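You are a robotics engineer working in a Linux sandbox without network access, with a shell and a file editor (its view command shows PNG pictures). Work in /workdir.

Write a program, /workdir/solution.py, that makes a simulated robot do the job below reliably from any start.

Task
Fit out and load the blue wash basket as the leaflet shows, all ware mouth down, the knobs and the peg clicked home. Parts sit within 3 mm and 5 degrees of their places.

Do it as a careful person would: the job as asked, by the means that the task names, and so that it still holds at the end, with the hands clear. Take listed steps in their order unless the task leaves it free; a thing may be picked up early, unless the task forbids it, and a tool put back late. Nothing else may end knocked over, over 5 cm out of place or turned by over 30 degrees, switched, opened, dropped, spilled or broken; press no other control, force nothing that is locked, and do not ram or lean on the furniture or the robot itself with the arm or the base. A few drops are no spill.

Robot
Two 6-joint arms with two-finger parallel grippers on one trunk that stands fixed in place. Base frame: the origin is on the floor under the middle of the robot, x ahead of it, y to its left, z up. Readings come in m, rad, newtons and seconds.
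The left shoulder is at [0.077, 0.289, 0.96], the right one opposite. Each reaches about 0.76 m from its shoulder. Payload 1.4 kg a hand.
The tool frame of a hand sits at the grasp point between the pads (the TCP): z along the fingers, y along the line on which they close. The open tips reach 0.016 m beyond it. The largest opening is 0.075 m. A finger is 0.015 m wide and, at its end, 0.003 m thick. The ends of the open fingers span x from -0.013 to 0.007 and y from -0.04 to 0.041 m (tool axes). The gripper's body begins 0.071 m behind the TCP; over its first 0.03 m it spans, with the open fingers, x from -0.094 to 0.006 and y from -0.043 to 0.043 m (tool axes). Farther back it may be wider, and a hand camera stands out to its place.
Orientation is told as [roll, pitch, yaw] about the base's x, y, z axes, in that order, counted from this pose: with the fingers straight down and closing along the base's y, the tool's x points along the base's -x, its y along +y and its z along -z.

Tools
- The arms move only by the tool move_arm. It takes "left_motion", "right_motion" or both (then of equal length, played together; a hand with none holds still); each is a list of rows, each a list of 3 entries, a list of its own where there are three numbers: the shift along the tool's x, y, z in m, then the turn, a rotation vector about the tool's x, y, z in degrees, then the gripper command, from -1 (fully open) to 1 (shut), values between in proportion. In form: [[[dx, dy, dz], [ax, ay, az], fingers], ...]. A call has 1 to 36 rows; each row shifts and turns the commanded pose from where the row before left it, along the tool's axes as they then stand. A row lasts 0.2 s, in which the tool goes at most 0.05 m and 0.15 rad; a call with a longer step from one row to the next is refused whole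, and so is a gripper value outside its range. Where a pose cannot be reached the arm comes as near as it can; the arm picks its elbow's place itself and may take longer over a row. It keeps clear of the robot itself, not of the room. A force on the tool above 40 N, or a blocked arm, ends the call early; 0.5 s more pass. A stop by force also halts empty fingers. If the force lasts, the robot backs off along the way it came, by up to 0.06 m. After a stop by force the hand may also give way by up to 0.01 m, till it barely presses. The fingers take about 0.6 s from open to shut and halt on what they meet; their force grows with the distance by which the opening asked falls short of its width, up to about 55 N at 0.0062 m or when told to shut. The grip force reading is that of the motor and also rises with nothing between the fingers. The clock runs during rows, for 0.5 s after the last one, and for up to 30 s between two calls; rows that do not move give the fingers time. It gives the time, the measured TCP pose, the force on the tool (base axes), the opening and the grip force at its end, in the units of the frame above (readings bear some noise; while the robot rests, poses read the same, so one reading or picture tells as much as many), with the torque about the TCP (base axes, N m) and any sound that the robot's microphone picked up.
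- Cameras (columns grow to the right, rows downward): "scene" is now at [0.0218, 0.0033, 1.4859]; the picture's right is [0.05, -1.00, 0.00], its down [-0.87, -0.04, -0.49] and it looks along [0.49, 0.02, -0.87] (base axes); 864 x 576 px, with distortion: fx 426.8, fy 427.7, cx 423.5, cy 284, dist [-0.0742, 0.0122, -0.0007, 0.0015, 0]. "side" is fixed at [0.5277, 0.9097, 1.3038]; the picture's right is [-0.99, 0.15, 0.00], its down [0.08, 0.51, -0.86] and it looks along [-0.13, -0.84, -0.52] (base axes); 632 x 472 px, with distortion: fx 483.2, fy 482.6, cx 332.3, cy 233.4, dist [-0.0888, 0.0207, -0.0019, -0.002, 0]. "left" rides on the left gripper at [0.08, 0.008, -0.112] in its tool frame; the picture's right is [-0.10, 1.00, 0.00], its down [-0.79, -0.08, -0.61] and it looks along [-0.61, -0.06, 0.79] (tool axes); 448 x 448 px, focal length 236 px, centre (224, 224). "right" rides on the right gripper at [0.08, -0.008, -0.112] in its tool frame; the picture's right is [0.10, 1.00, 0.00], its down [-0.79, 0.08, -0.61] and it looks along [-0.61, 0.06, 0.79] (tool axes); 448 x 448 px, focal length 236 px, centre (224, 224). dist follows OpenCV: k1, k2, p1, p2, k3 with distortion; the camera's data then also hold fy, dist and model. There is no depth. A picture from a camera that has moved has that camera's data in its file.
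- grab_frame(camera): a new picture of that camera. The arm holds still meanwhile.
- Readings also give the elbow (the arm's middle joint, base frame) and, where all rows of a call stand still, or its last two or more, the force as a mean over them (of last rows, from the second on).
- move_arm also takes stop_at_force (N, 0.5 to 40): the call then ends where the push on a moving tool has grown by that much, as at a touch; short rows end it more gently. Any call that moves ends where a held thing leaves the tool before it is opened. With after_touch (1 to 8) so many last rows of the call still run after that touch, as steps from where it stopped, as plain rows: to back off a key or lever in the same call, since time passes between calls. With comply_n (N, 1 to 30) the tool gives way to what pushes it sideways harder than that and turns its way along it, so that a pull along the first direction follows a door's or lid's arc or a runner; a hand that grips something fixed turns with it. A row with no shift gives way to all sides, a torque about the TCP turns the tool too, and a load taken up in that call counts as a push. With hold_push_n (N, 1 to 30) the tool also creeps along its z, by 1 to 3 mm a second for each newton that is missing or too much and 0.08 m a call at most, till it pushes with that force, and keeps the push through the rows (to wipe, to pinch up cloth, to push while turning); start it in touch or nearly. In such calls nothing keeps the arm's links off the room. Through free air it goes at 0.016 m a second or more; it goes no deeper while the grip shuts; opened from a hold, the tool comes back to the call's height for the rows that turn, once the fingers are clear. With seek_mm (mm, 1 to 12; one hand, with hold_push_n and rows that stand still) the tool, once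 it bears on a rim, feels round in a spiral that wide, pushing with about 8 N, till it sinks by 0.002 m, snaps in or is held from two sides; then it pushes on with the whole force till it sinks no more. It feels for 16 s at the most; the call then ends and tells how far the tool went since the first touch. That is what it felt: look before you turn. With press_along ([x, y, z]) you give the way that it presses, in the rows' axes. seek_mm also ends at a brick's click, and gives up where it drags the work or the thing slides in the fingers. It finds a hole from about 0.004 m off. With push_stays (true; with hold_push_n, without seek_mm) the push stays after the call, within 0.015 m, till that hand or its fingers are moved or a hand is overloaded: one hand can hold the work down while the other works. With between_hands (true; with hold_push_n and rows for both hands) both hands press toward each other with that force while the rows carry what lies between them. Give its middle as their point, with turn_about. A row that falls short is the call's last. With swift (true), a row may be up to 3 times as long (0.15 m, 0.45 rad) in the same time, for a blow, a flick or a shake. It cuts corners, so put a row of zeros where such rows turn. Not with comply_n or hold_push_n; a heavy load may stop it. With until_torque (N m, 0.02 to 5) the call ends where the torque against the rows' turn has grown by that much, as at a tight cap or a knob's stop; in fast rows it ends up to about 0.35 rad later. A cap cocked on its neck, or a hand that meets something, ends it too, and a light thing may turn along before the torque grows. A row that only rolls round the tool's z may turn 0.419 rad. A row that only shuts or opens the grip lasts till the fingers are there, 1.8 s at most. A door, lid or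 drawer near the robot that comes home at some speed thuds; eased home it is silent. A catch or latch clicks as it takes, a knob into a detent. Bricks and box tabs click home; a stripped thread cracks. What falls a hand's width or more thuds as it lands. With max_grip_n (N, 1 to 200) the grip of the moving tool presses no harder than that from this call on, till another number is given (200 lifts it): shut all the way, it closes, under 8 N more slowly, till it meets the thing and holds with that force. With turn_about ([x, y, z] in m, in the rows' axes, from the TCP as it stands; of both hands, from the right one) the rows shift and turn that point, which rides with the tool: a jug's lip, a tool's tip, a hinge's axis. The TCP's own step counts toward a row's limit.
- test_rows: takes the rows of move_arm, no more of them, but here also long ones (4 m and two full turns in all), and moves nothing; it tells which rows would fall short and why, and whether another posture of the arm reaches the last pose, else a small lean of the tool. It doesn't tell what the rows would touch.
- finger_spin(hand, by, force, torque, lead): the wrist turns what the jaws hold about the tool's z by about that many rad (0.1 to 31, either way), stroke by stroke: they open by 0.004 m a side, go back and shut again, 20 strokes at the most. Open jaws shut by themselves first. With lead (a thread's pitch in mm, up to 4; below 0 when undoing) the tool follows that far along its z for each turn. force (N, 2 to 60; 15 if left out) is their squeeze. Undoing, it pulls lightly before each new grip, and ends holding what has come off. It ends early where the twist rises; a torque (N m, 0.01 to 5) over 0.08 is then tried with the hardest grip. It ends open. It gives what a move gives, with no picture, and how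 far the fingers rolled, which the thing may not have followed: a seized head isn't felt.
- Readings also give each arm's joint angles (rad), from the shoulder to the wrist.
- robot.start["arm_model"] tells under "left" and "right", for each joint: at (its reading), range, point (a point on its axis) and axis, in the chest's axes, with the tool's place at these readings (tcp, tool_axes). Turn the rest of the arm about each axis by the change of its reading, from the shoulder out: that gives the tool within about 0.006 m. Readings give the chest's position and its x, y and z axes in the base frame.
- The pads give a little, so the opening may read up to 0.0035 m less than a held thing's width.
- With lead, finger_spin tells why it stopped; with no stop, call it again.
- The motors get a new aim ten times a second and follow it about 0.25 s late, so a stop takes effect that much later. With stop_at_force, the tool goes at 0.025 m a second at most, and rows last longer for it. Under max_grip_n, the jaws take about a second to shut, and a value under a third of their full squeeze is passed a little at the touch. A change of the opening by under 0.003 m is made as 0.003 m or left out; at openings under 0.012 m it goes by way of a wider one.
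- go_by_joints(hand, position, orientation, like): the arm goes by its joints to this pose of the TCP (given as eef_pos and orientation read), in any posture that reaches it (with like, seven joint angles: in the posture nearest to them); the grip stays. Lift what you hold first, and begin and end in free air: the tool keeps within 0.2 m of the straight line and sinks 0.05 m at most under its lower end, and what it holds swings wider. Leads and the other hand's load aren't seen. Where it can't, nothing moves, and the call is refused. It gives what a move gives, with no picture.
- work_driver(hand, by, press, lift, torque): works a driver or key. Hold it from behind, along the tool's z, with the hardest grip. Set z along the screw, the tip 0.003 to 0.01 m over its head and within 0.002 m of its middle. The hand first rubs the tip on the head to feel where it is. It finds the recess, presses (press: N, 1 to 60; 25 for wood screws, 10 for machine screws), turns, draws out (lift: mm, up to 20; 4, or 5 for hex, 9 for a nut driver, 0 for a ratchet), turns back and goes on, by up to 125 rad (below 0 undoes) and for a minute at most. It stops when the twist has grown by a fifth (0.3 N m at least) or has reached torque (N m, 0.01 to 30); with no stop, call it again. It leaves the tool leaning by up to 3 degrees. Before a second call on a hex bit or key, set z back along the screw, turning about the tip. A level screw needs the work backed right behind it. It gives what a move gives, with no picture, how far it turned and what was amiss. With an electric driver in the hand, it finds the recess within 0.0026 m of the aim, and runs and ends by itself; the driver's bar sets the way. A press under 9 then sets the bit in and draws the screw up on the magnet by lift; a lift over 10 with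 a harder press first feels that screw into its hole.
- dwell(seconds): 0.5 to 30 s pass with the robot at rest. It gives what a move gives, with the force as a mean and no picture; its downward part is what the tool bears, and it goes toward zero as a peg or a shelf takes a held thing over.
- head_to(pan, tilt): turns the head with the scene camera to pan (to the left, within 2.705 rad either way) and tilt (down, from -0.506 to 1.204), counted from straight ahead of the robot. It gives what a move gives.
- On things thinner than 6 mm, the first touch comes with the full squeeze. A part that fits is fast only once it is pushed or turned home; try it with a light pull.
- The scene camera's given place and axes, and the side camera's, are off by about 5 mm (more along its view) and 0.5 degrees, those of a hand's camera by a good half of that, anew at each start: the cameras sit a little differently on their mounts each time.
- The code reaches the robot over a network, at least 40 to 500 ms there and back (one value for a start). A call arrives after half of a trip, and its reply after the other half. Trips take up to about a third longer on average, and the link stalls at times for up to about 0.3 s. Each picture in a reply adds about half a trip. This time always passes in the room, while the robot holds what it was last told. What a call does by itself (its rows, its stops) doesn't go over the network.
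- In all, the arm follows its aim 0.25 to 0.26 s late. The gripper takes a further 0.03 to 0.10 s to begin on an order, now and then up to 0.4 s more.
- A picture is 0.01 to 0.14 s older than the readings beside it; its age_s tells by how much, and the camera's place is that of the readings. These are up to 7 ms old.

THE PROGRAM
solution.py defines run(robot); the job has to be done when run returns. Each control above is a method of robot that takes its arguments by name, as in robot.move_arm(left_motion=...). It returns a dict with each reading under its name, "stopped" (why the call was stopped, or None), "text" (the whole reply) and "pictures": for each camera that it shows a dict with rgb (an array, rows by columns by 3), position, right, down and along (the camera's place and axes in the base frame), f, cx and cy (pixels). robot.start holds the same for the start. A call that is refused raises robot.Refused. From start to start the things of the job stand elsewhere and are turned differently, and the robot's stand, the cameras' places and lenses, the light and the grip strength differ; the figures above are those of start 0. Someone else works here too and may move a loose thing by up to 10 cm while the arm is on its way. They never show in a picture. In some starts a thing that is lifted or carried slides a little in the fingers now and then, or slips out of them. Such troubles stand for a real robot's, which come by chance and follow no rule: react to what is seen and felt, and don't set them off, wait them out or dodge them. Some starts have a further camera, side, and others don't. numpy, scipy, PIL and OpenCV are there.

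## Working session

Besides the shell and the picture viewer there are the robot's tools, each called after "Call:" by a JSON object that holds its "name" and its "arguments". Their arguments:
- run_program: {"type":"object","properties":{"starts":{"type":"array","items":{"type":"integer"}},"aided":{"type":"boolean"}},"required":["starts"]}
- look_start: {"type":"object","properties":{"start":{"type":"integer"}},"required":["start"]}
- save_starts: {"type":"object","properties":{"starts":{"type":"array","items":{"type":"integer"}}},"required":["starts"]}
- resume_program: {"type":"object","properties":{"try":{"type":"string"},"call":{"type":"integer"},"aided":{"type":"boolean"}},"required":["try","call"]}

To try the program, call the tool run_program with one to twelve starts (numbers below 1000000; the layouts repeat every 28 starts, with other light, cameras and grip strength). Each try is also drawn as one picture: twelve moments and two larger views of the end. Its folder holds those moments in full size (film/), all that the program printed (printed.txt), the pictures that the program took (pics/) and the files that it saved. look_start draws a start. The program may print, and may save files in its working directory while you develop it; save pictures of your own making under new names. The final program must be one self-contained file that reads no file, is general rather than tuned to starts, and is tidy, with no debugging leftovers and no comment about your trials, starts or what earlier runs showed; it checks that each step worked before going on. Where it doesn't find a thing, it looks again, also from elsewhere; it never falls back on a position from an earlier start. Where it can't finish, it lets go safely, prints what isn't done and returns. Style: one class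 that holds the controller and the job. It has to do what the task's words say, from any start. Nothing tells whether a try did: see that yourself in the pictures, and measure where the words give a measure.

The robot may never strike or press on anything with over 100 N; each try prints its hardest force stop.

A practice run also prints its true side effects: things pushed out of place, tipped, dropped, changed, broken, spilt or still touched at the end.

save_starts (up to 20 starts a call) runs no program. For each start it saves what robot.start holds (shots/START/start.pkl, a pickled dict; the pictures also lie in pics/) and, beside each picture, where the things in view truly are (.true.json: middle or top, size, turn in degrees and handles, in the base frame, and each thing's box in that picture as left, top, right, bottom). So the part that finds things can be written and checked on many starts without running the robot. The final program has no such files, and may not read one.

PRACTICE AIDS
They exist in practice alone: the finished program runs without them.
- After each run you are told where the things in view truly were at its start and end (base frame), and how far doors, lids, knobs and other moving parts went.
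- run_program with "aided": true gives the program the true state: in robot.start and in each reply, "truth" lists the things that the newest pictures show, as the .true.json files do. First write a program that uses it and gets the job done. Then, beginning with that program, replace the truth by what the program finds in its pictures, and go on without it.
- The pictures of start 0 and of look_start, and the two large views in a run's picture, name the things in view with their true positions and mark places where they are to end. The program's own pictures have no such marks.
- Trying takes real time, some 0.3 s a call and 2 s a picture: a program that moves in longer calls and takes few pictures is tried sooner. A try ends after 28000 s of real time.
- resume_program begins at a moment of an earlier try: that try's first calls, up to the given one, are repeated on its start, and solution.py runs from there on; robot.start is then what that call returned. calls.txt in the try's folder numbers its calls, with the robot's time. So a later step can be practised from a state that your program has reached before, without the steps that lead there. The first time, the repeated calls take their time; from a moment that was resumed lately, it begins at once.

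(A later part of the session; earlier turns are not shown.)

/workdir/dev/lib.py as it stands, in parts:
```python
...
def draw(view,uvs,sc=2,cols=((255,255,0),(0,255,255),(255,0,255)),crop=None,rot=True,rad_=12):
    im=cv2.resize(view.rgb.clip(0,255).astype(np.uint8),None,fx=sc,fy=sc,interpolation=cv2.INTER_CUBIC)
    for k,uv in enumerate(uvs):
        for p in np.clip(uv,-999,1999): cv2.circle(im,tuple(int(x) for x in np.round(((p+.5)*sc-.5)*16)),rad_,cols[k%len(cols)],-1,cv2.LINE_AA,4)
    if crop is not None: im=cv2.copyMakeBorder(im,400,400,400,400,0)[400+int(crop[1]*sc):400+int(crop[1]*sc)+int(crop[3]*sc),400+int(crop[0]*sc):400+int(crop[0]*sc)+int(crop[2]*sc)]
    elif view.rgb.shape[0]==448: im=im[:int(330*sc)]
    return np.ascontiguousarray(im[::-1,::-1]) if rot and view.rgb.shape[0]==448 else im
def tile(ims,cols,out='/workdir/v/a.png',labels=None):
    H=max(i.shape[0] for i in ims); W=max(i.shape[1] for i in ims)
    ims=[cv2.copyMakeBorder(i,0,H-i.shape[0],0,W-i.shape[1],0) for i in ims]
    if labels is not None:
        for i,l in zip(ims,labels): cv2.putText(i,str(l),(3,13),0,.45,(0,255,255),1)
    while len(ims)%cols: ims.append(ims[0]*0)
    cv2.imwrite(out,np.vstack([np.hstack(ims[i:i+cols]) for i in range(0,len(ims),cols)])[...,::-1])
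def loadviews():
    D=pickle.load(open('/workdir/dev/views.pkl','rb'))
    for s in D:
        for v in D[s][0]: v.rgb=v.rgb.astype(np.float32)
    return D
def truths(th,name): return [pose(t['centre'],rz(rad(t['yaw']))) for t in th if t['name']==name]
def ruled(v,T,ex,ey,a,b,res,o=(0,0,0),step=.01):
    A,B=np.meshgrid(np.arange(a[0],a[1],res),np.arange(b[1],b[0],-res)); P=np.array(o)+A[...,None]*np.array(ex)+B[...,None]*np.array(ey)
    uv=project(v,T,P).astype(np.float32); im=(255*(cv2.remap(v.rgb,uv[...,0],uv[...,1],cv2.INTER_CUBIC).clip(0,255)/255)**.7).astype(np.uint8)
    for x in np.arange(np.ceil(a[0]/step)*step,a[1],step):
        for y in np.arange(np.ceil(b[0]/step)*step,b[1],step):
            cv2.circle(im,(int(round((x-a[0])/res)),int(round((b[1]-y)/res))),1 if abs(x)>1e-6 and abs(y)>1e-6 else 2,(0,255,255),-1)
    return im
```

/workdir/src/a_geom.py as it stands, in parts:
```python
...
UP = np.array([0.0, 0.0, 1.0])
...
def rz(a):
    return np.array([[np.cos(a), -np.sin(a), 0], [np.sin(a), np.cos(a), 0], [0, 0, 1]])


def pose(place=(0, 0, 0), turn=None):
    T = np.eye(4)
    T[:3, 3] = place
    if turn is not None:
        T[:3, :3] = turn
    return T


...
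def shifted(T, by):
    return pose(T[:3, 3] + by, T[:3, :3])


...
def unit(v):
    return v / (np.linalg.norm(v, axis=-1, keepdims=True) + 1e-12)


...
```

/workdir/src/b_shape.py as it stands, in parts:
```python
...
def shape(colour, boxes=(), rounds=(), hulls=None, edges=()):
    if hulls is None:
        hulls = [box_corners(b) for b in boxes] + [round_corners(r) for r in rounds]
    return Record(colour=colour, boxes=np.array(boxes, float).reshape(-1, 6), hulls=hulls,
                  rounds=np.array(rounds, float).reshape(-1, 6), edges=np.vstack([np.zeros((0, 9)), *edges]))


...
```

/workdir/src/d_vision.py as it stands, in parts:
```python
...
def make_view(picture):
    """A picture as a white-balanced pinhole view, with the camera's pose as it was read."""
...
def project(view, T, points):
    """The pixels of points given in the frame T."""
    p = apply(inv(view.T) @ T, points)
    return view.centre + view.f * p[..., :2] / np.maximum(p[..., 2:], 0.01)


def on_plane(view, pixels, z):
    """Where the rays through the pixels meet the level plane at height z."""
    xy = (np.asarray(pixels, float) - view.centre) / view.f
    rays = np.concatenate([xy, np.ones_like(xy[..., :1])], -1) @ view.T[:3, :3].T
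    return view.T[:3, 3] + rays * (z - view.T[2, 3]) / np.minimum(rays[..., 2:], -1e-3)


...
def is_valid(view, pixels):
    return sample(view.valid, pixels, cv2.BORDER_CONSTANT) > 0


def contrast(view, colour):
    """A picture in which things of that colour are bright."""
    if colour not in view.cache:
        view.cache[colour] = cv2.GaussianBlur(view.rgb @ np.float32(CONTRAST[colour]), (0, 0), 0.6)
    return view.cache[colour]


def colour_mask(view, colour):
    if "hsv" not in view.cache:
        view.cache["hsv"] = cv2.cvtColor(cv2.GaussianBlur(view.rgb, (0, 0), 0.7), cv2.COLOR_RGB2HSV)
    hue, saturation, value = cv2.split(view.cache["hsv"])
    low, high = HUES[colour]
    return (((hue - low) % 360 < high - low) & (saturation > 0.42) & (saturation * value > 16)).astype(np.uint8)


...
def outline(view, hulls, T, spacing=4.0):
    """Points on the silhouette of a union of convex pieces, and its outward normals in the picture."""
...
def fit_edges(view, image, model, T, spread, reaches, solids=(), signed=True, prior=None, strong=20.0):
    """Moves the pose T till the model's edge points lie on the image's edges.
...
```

View /workdir/v/a.png

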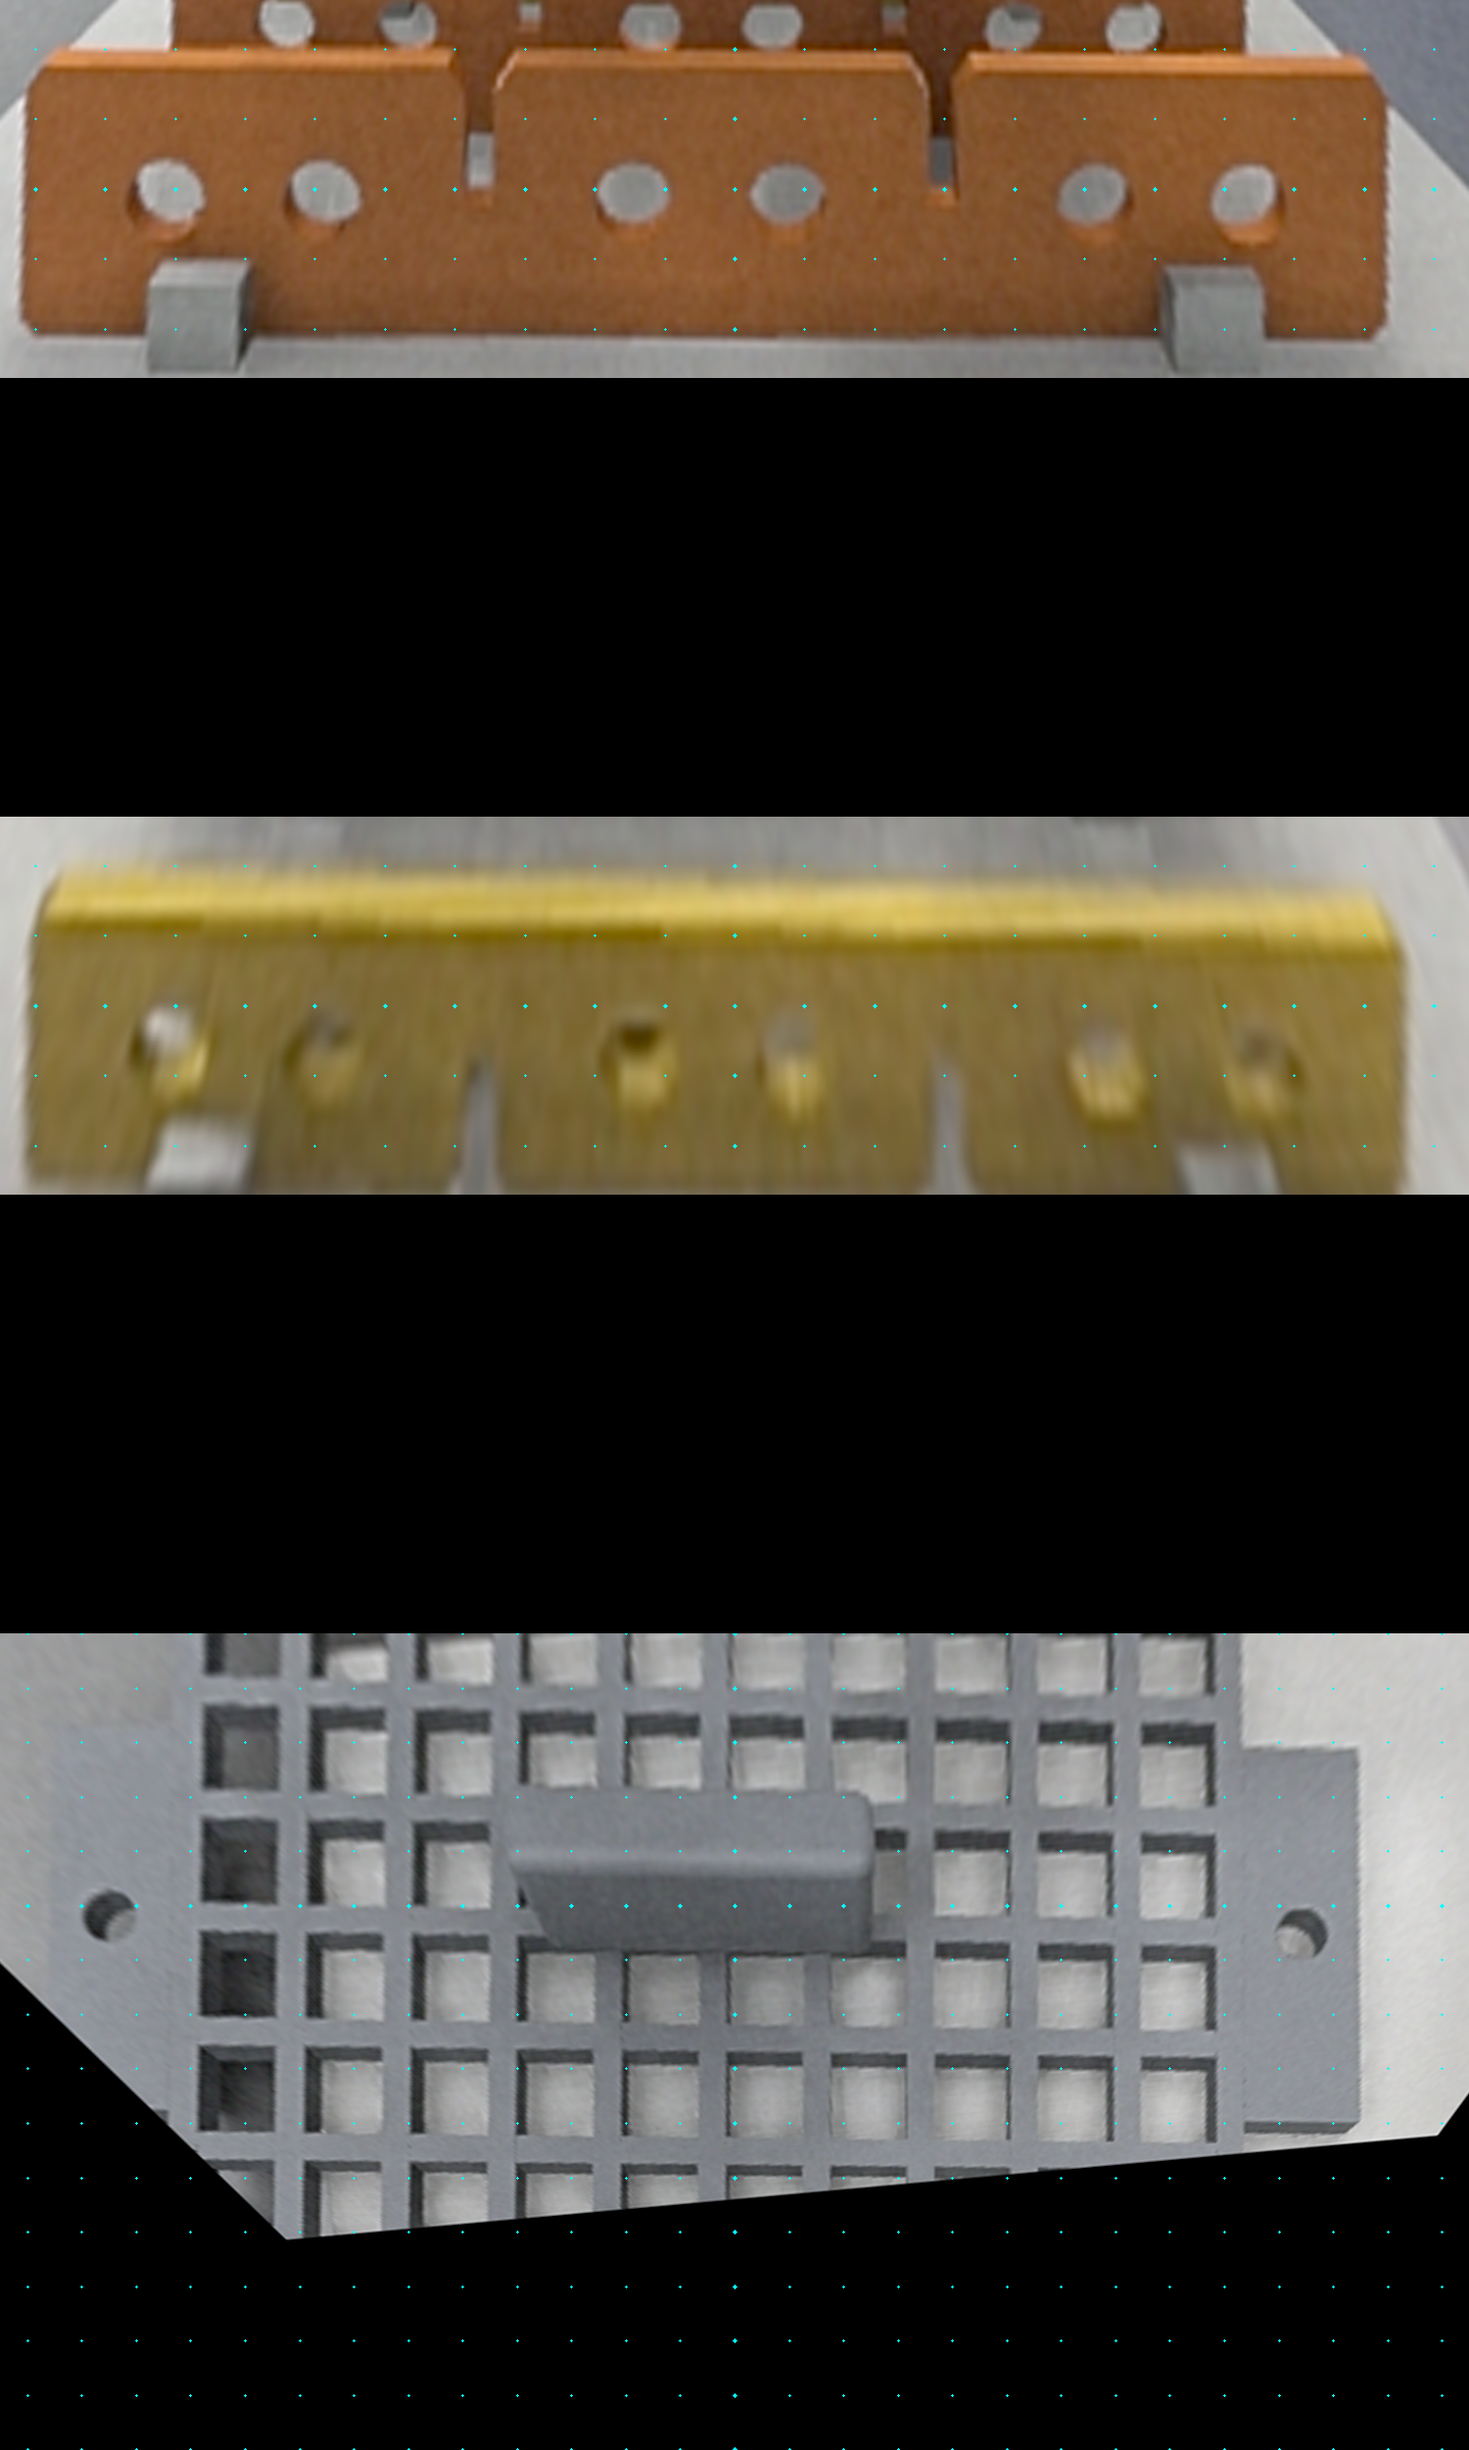

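```bash
cd /workdir; export OMP_NUM_THREADS=1; cat > dev/v3.py <<'E'
from lib import *
D=loadviews(); V,th,B=D[1]; ims=[]
def side(v,c,w,res):
    d=unit(np.array(c)-v.T[:3,3]); ex=unit(np.cross(d,UP)); ey=np.cross(ex,d)
    return ruled(v,np.eye(4),ex,ey,(-w,w),(-w,w),res,c)
near=lambda n:min(truths(th,n),key=lambda T:T[0,3])[:3,3]
ims+=[side(V[14],near('sauce pot'),.045,.00025),side(V[16],near('tasting cup'),.045,.00025),side(V[18],min(truths(th,'milk pot'),key=lambda T:T[0,3]-T[1,3])[:3,3],.045,.00025)]
def at(v,uv,z): return on_plane(v,[447.5-uv[0]/1.1,329.5-uv[1]/1.1],z)
ims+=[side(V[14],at(V[14],(91,195),.75),.0225,.000125),side(V[16],at(V[16],(272,204),.766),.0225,.000125)]
for s in (2,3,13,14,21):
    for v in D[s][0][-3:]:
        m=colour_mask(v,'purple')*v.valid; n,l,st,c=cv2.connectedComponentsWithStats(m)
        if n>1 and st[1:,4].max()>150:
            ims.append(side(v,on_plane(v,c[1+st[1:,4].argmax()],.758),.03,.000167)); break
tile(ims,5)
E
python3 dev/v3.py
```

```text
(no output)
```

View /workdir/v/a.png

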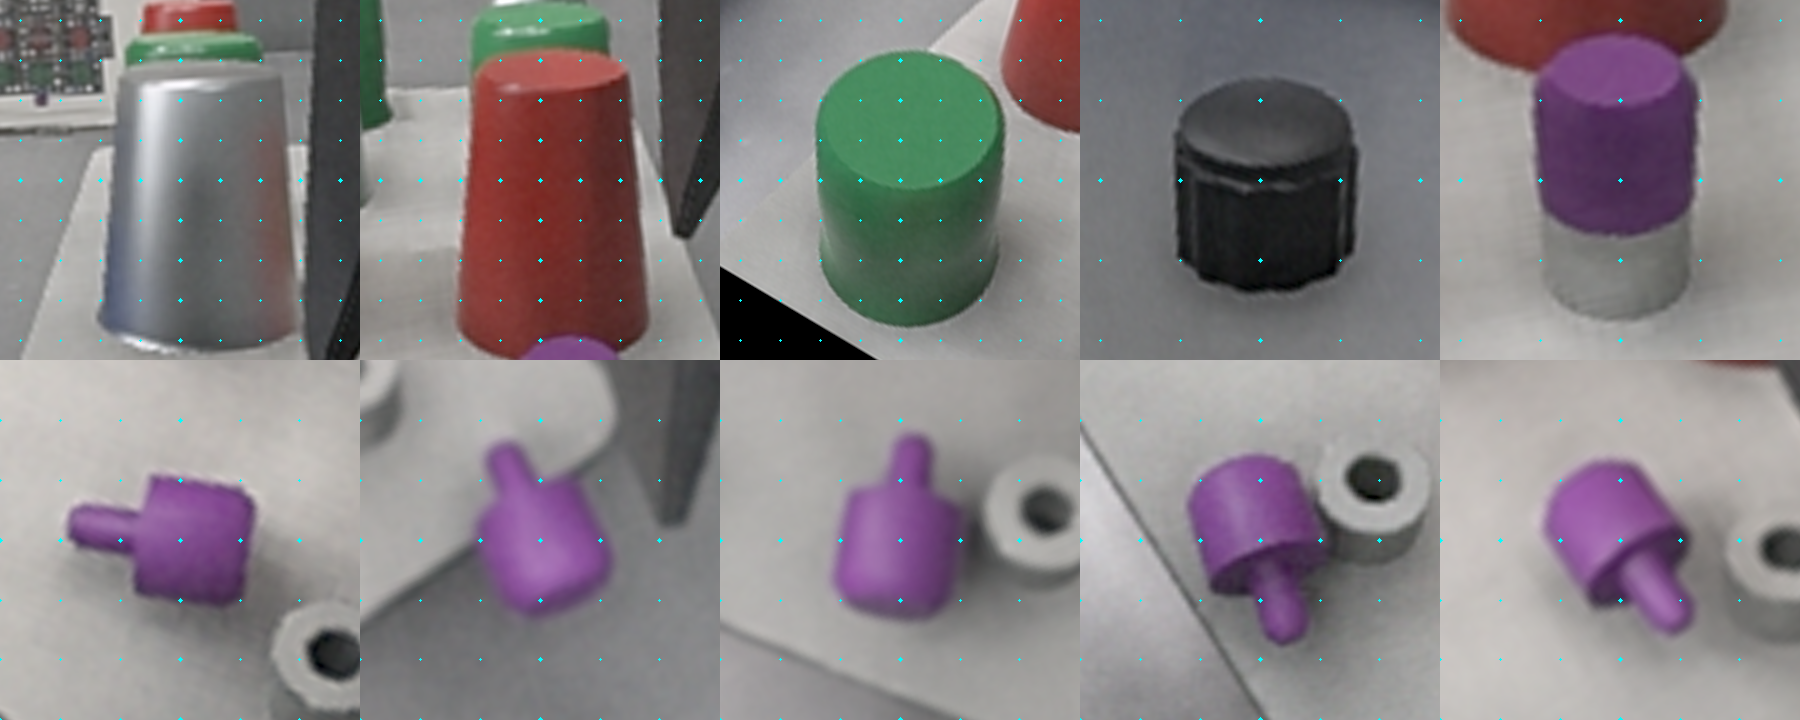

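```bash
cd /workdir; export OMP_NUM_THREADS=1; cat > dev/v4.py <<'E'
from lib import *
from scipy.optimize import least_squares
D=loadviews()
def lathe(col,zs,rs): return shape(col,rounds=[(0,0,zs[i],zs[i+1],rs[i],rs[i+1]) for i in range(len(zs)-1)])
def sd(v,hulls,T,P):
    d=np.full(len(P),1e9)
    for c in hulls:
        px=project(v,T,c); px=px[cv2.convexHull(px.astype(np.float32),returnPoints=False)[:,0]]; st=np.roll(px,-1,0)-px; n=unit(np.c_[st[:,1],-st[:,0]])
        d=np.minimum(d,(P@n.T-(px*n).sum(1)).max(1))
    return d
def fitshape(name,make,g0,obs,spread,sig=.002):
    g=np.array(g0); T=[o[1] for o in obs]
    for it in range(4):
        S=make(g); F=[]
        for i,(v,T0,solids) in enumerate(obs):
            steel=S.colour=='steel'
            img=cv2.GaussianBlur(v.rgb,(0,0),.6) if steel else contrast(v,S.colour)
            f=fit_edges(v,img,lambda T:outline(v,S.hulls,T,2),T[i],spread,[8,5,3,2] if it==0 else [3,2],solids,signed=not steel,prior=T0); T[i]=f.T; F.append(f)
        K=[i for i,f in enumerate(F) if f.score>.5 and f.count>30]; K=sorted(K,key=lambda i:-F[i].count)[:16]
        def res(x):
            H=make(x[:len(g)]).hulls; d=x[len(g):].reshape(-1,3)
            return np.r_[np.concatenate([sd(obs[i][0],H,shifted(F[i].T,d[k]),F[i].target[F[i].found>.3]) for k,i in enumerate(K)]),(x[:len(g)]-g0)/sig*.5,np.concatenate([(F[i].T[:3,3]+d[k]-obs[i][1][:3,3])/.0015 for k,i in enumerate(K)])]
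        r=least_squares(res,np.r_[g,np.zeros(3*len(K))],loss='soft_l1',f_scale=.5,x_scale=.001,max_nfev=4); g=r.x[:len(g)]
    print(name,len(K),len(obs),np.round(g*1000,1),round(np.median(np.abs(r.fun)),2),'scores',np.round(np.percentile([f.score for f in F],[10,50,90]),2),'off',np.round(np.mean([(F[i].T-obs[i][1])[:3,3] for i in K],0)*1000,1),np.round(np.std([(F[i].T-obs[i][1])[:3,3] for i in K],0)*1000,1),flush=True)
    out=[]
    for i in K[:4]:
        c=F[i].pixels.mean(0); w=np.ptp(F[i].pixels,axis=0).max()*1.2; out.append(draw(obs[i][0],[F[i].pixels],250/w,crop=(c[0]-w/2,c[1]-w/2,w,w),rad_=8))
    return out
if __name__=='__main__':
  ims=[]; gen=shape('',rounds=[(0,0,0,.064,.024,.023)])
  for name,col,H,zs,rs in (('sauce pot','steel',.062,[0,.003,.058,.062],[.025,.0245,.021,.019]),('tasting cup','red',.066,[0,.003,.063,.066],[.024,.024,.0195,.018]),('milk pot','green',.061,[0,.008,.02,.04,.056,.061],[.024,.0215,.021,.0215,.021,.018])):
    obs=[]
    for s,(V,th,B) in D.items():
        cups=[pose([*t['centre'][:2],.748]) for t in th if t['name'] in('sauce pot','tasting cup','milk pot')]
        for v in V:
            if v.hand=='right' and not v.basket:
                for T in truths(th,name):
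                    T=pose([*T[:2,3],.748])
                    if is_valid(v,project(v,T,[[0,0,.03]]))[0]: obs.append((v,T,[(gen,C) for C in cups if np.abs(C-T).max()>.01]))
    ims+=fitshape(name,lambda g:lathe(col,zs,g),rs,obs,[.004,.004,.0015,.01,.01,1e-5])
  obs=[]
  for s,(V,th,B) in D.items():
    for v in V:
        for t in th:
            if t['name']=='lock knob' and t['tilt']==0 and v.hand=='right' and not v.basket:
                T=pose([*t['centre'][:2],t['foot_top_z'][0]])
                if is_valid(v,project(v,T,[[0,0,.01]]))[0]: obs.append((v,T,[]))
  ims+=fitshape('knob',lambda g:lathe('dark',[0,.015,.018,.02],g),[.0113,.0113,.0105,.006],obs,[.004,.004,.0015,.01,.01,1e-5])
  tile(ims,8)
E
python3 dev/v4.py
```

```text
sauce pot 16 96 [26.4 24.6 20.1 18. ] 0.17 scores [0.58 0.86 0.92] off [-1.5 -2.7 -0.7] [1.5 1.4 0.7]
tasting cup 16 99 [24.  23.8 18.2 17.4] 0.18 scores [0.56 0.67 0.81] off [-1.6 -1.3  0.2] [1.5 1.3 0.7]
milk pot 16 83 [24.5 21.1 22.5 22.5 21.6 18.1] 0.18 scores [0.37 0.54 0.66] off [-0.7 -1.8 -0.3] [1.4 1.3 0.8]
knob 4 6 [11.4 11.4 10.4  6. ] 0.18 scores [0.11 0.82 0.95] off [-3.1 -2.6 -0.5] [2.2 1.5 0.7]
```

View /workdir/v/a.png

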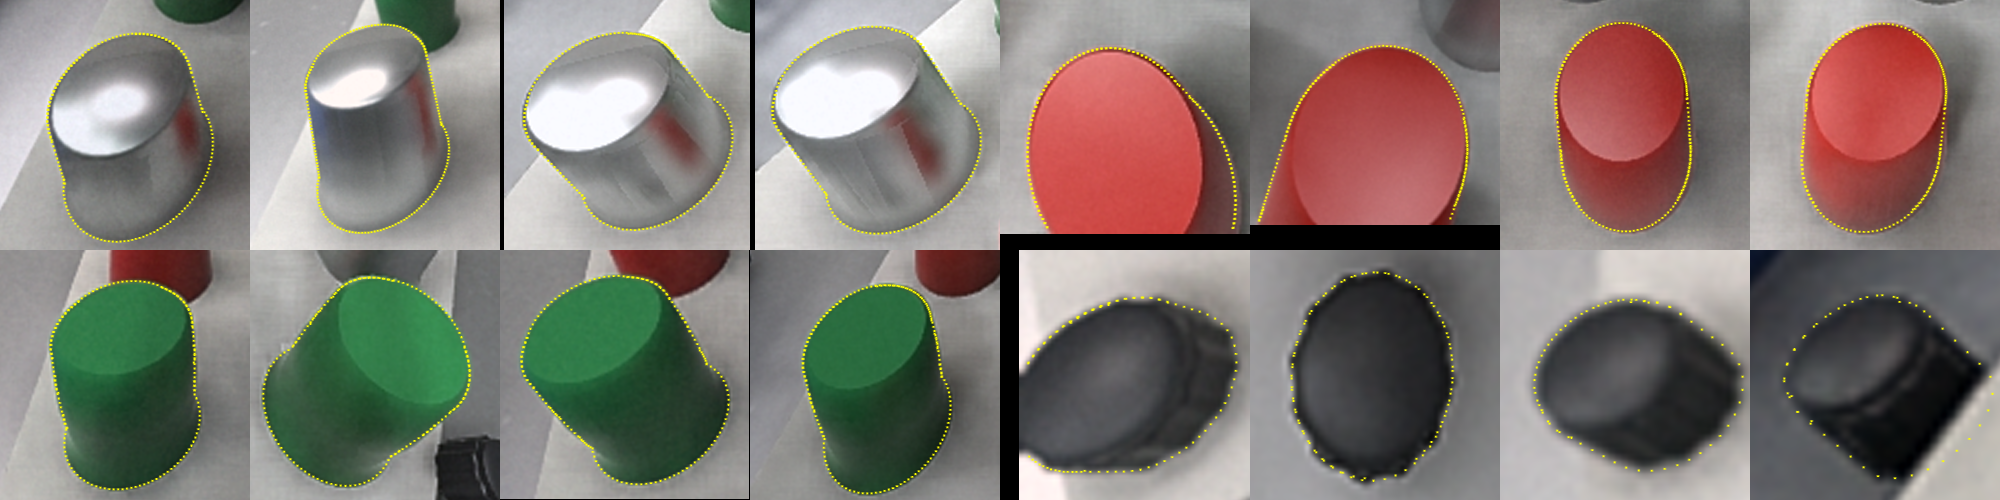

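```bash
cd /workdir; export OMP_NUM_THREADS=1; cat > dev/v5.py <<'E'
from lib import *
ims=[]
for s in (7,13,14):
    L=pickle.load(open(f'runs/008_start{s}/log.pkl','rb')); v=make_view(L[0]['pic']); th=L[0]['truth']
    C=[T for n in('sauce pot','tasting cup','milk pot') for T in truths(th,n)]; T=pose([*np.mean([c[:2,3] for c in C],0),.748],C[0][:3,:3]@rz(np.pi/2))
    ims.append(ruled(v,T,[0,-1,0],[1,0,0],(-.16,.16),(-.28,.18),.001,step=.05))
    C=truths(th,'lower divider')+truths(th,'upper divider'); T=pose([*np.mean([c[:2,3] for c in C],0),.748],C[0][:3,:3]@rz(np.pi/2))
    ims.append(ruled(v,T,[0,-1,0],[1,0,0],(-.16,.16),(-.16,.30),.001,step=.05))
tile(ims,6)
E
python3 dev/v5.py
```

```text
(no output)
```

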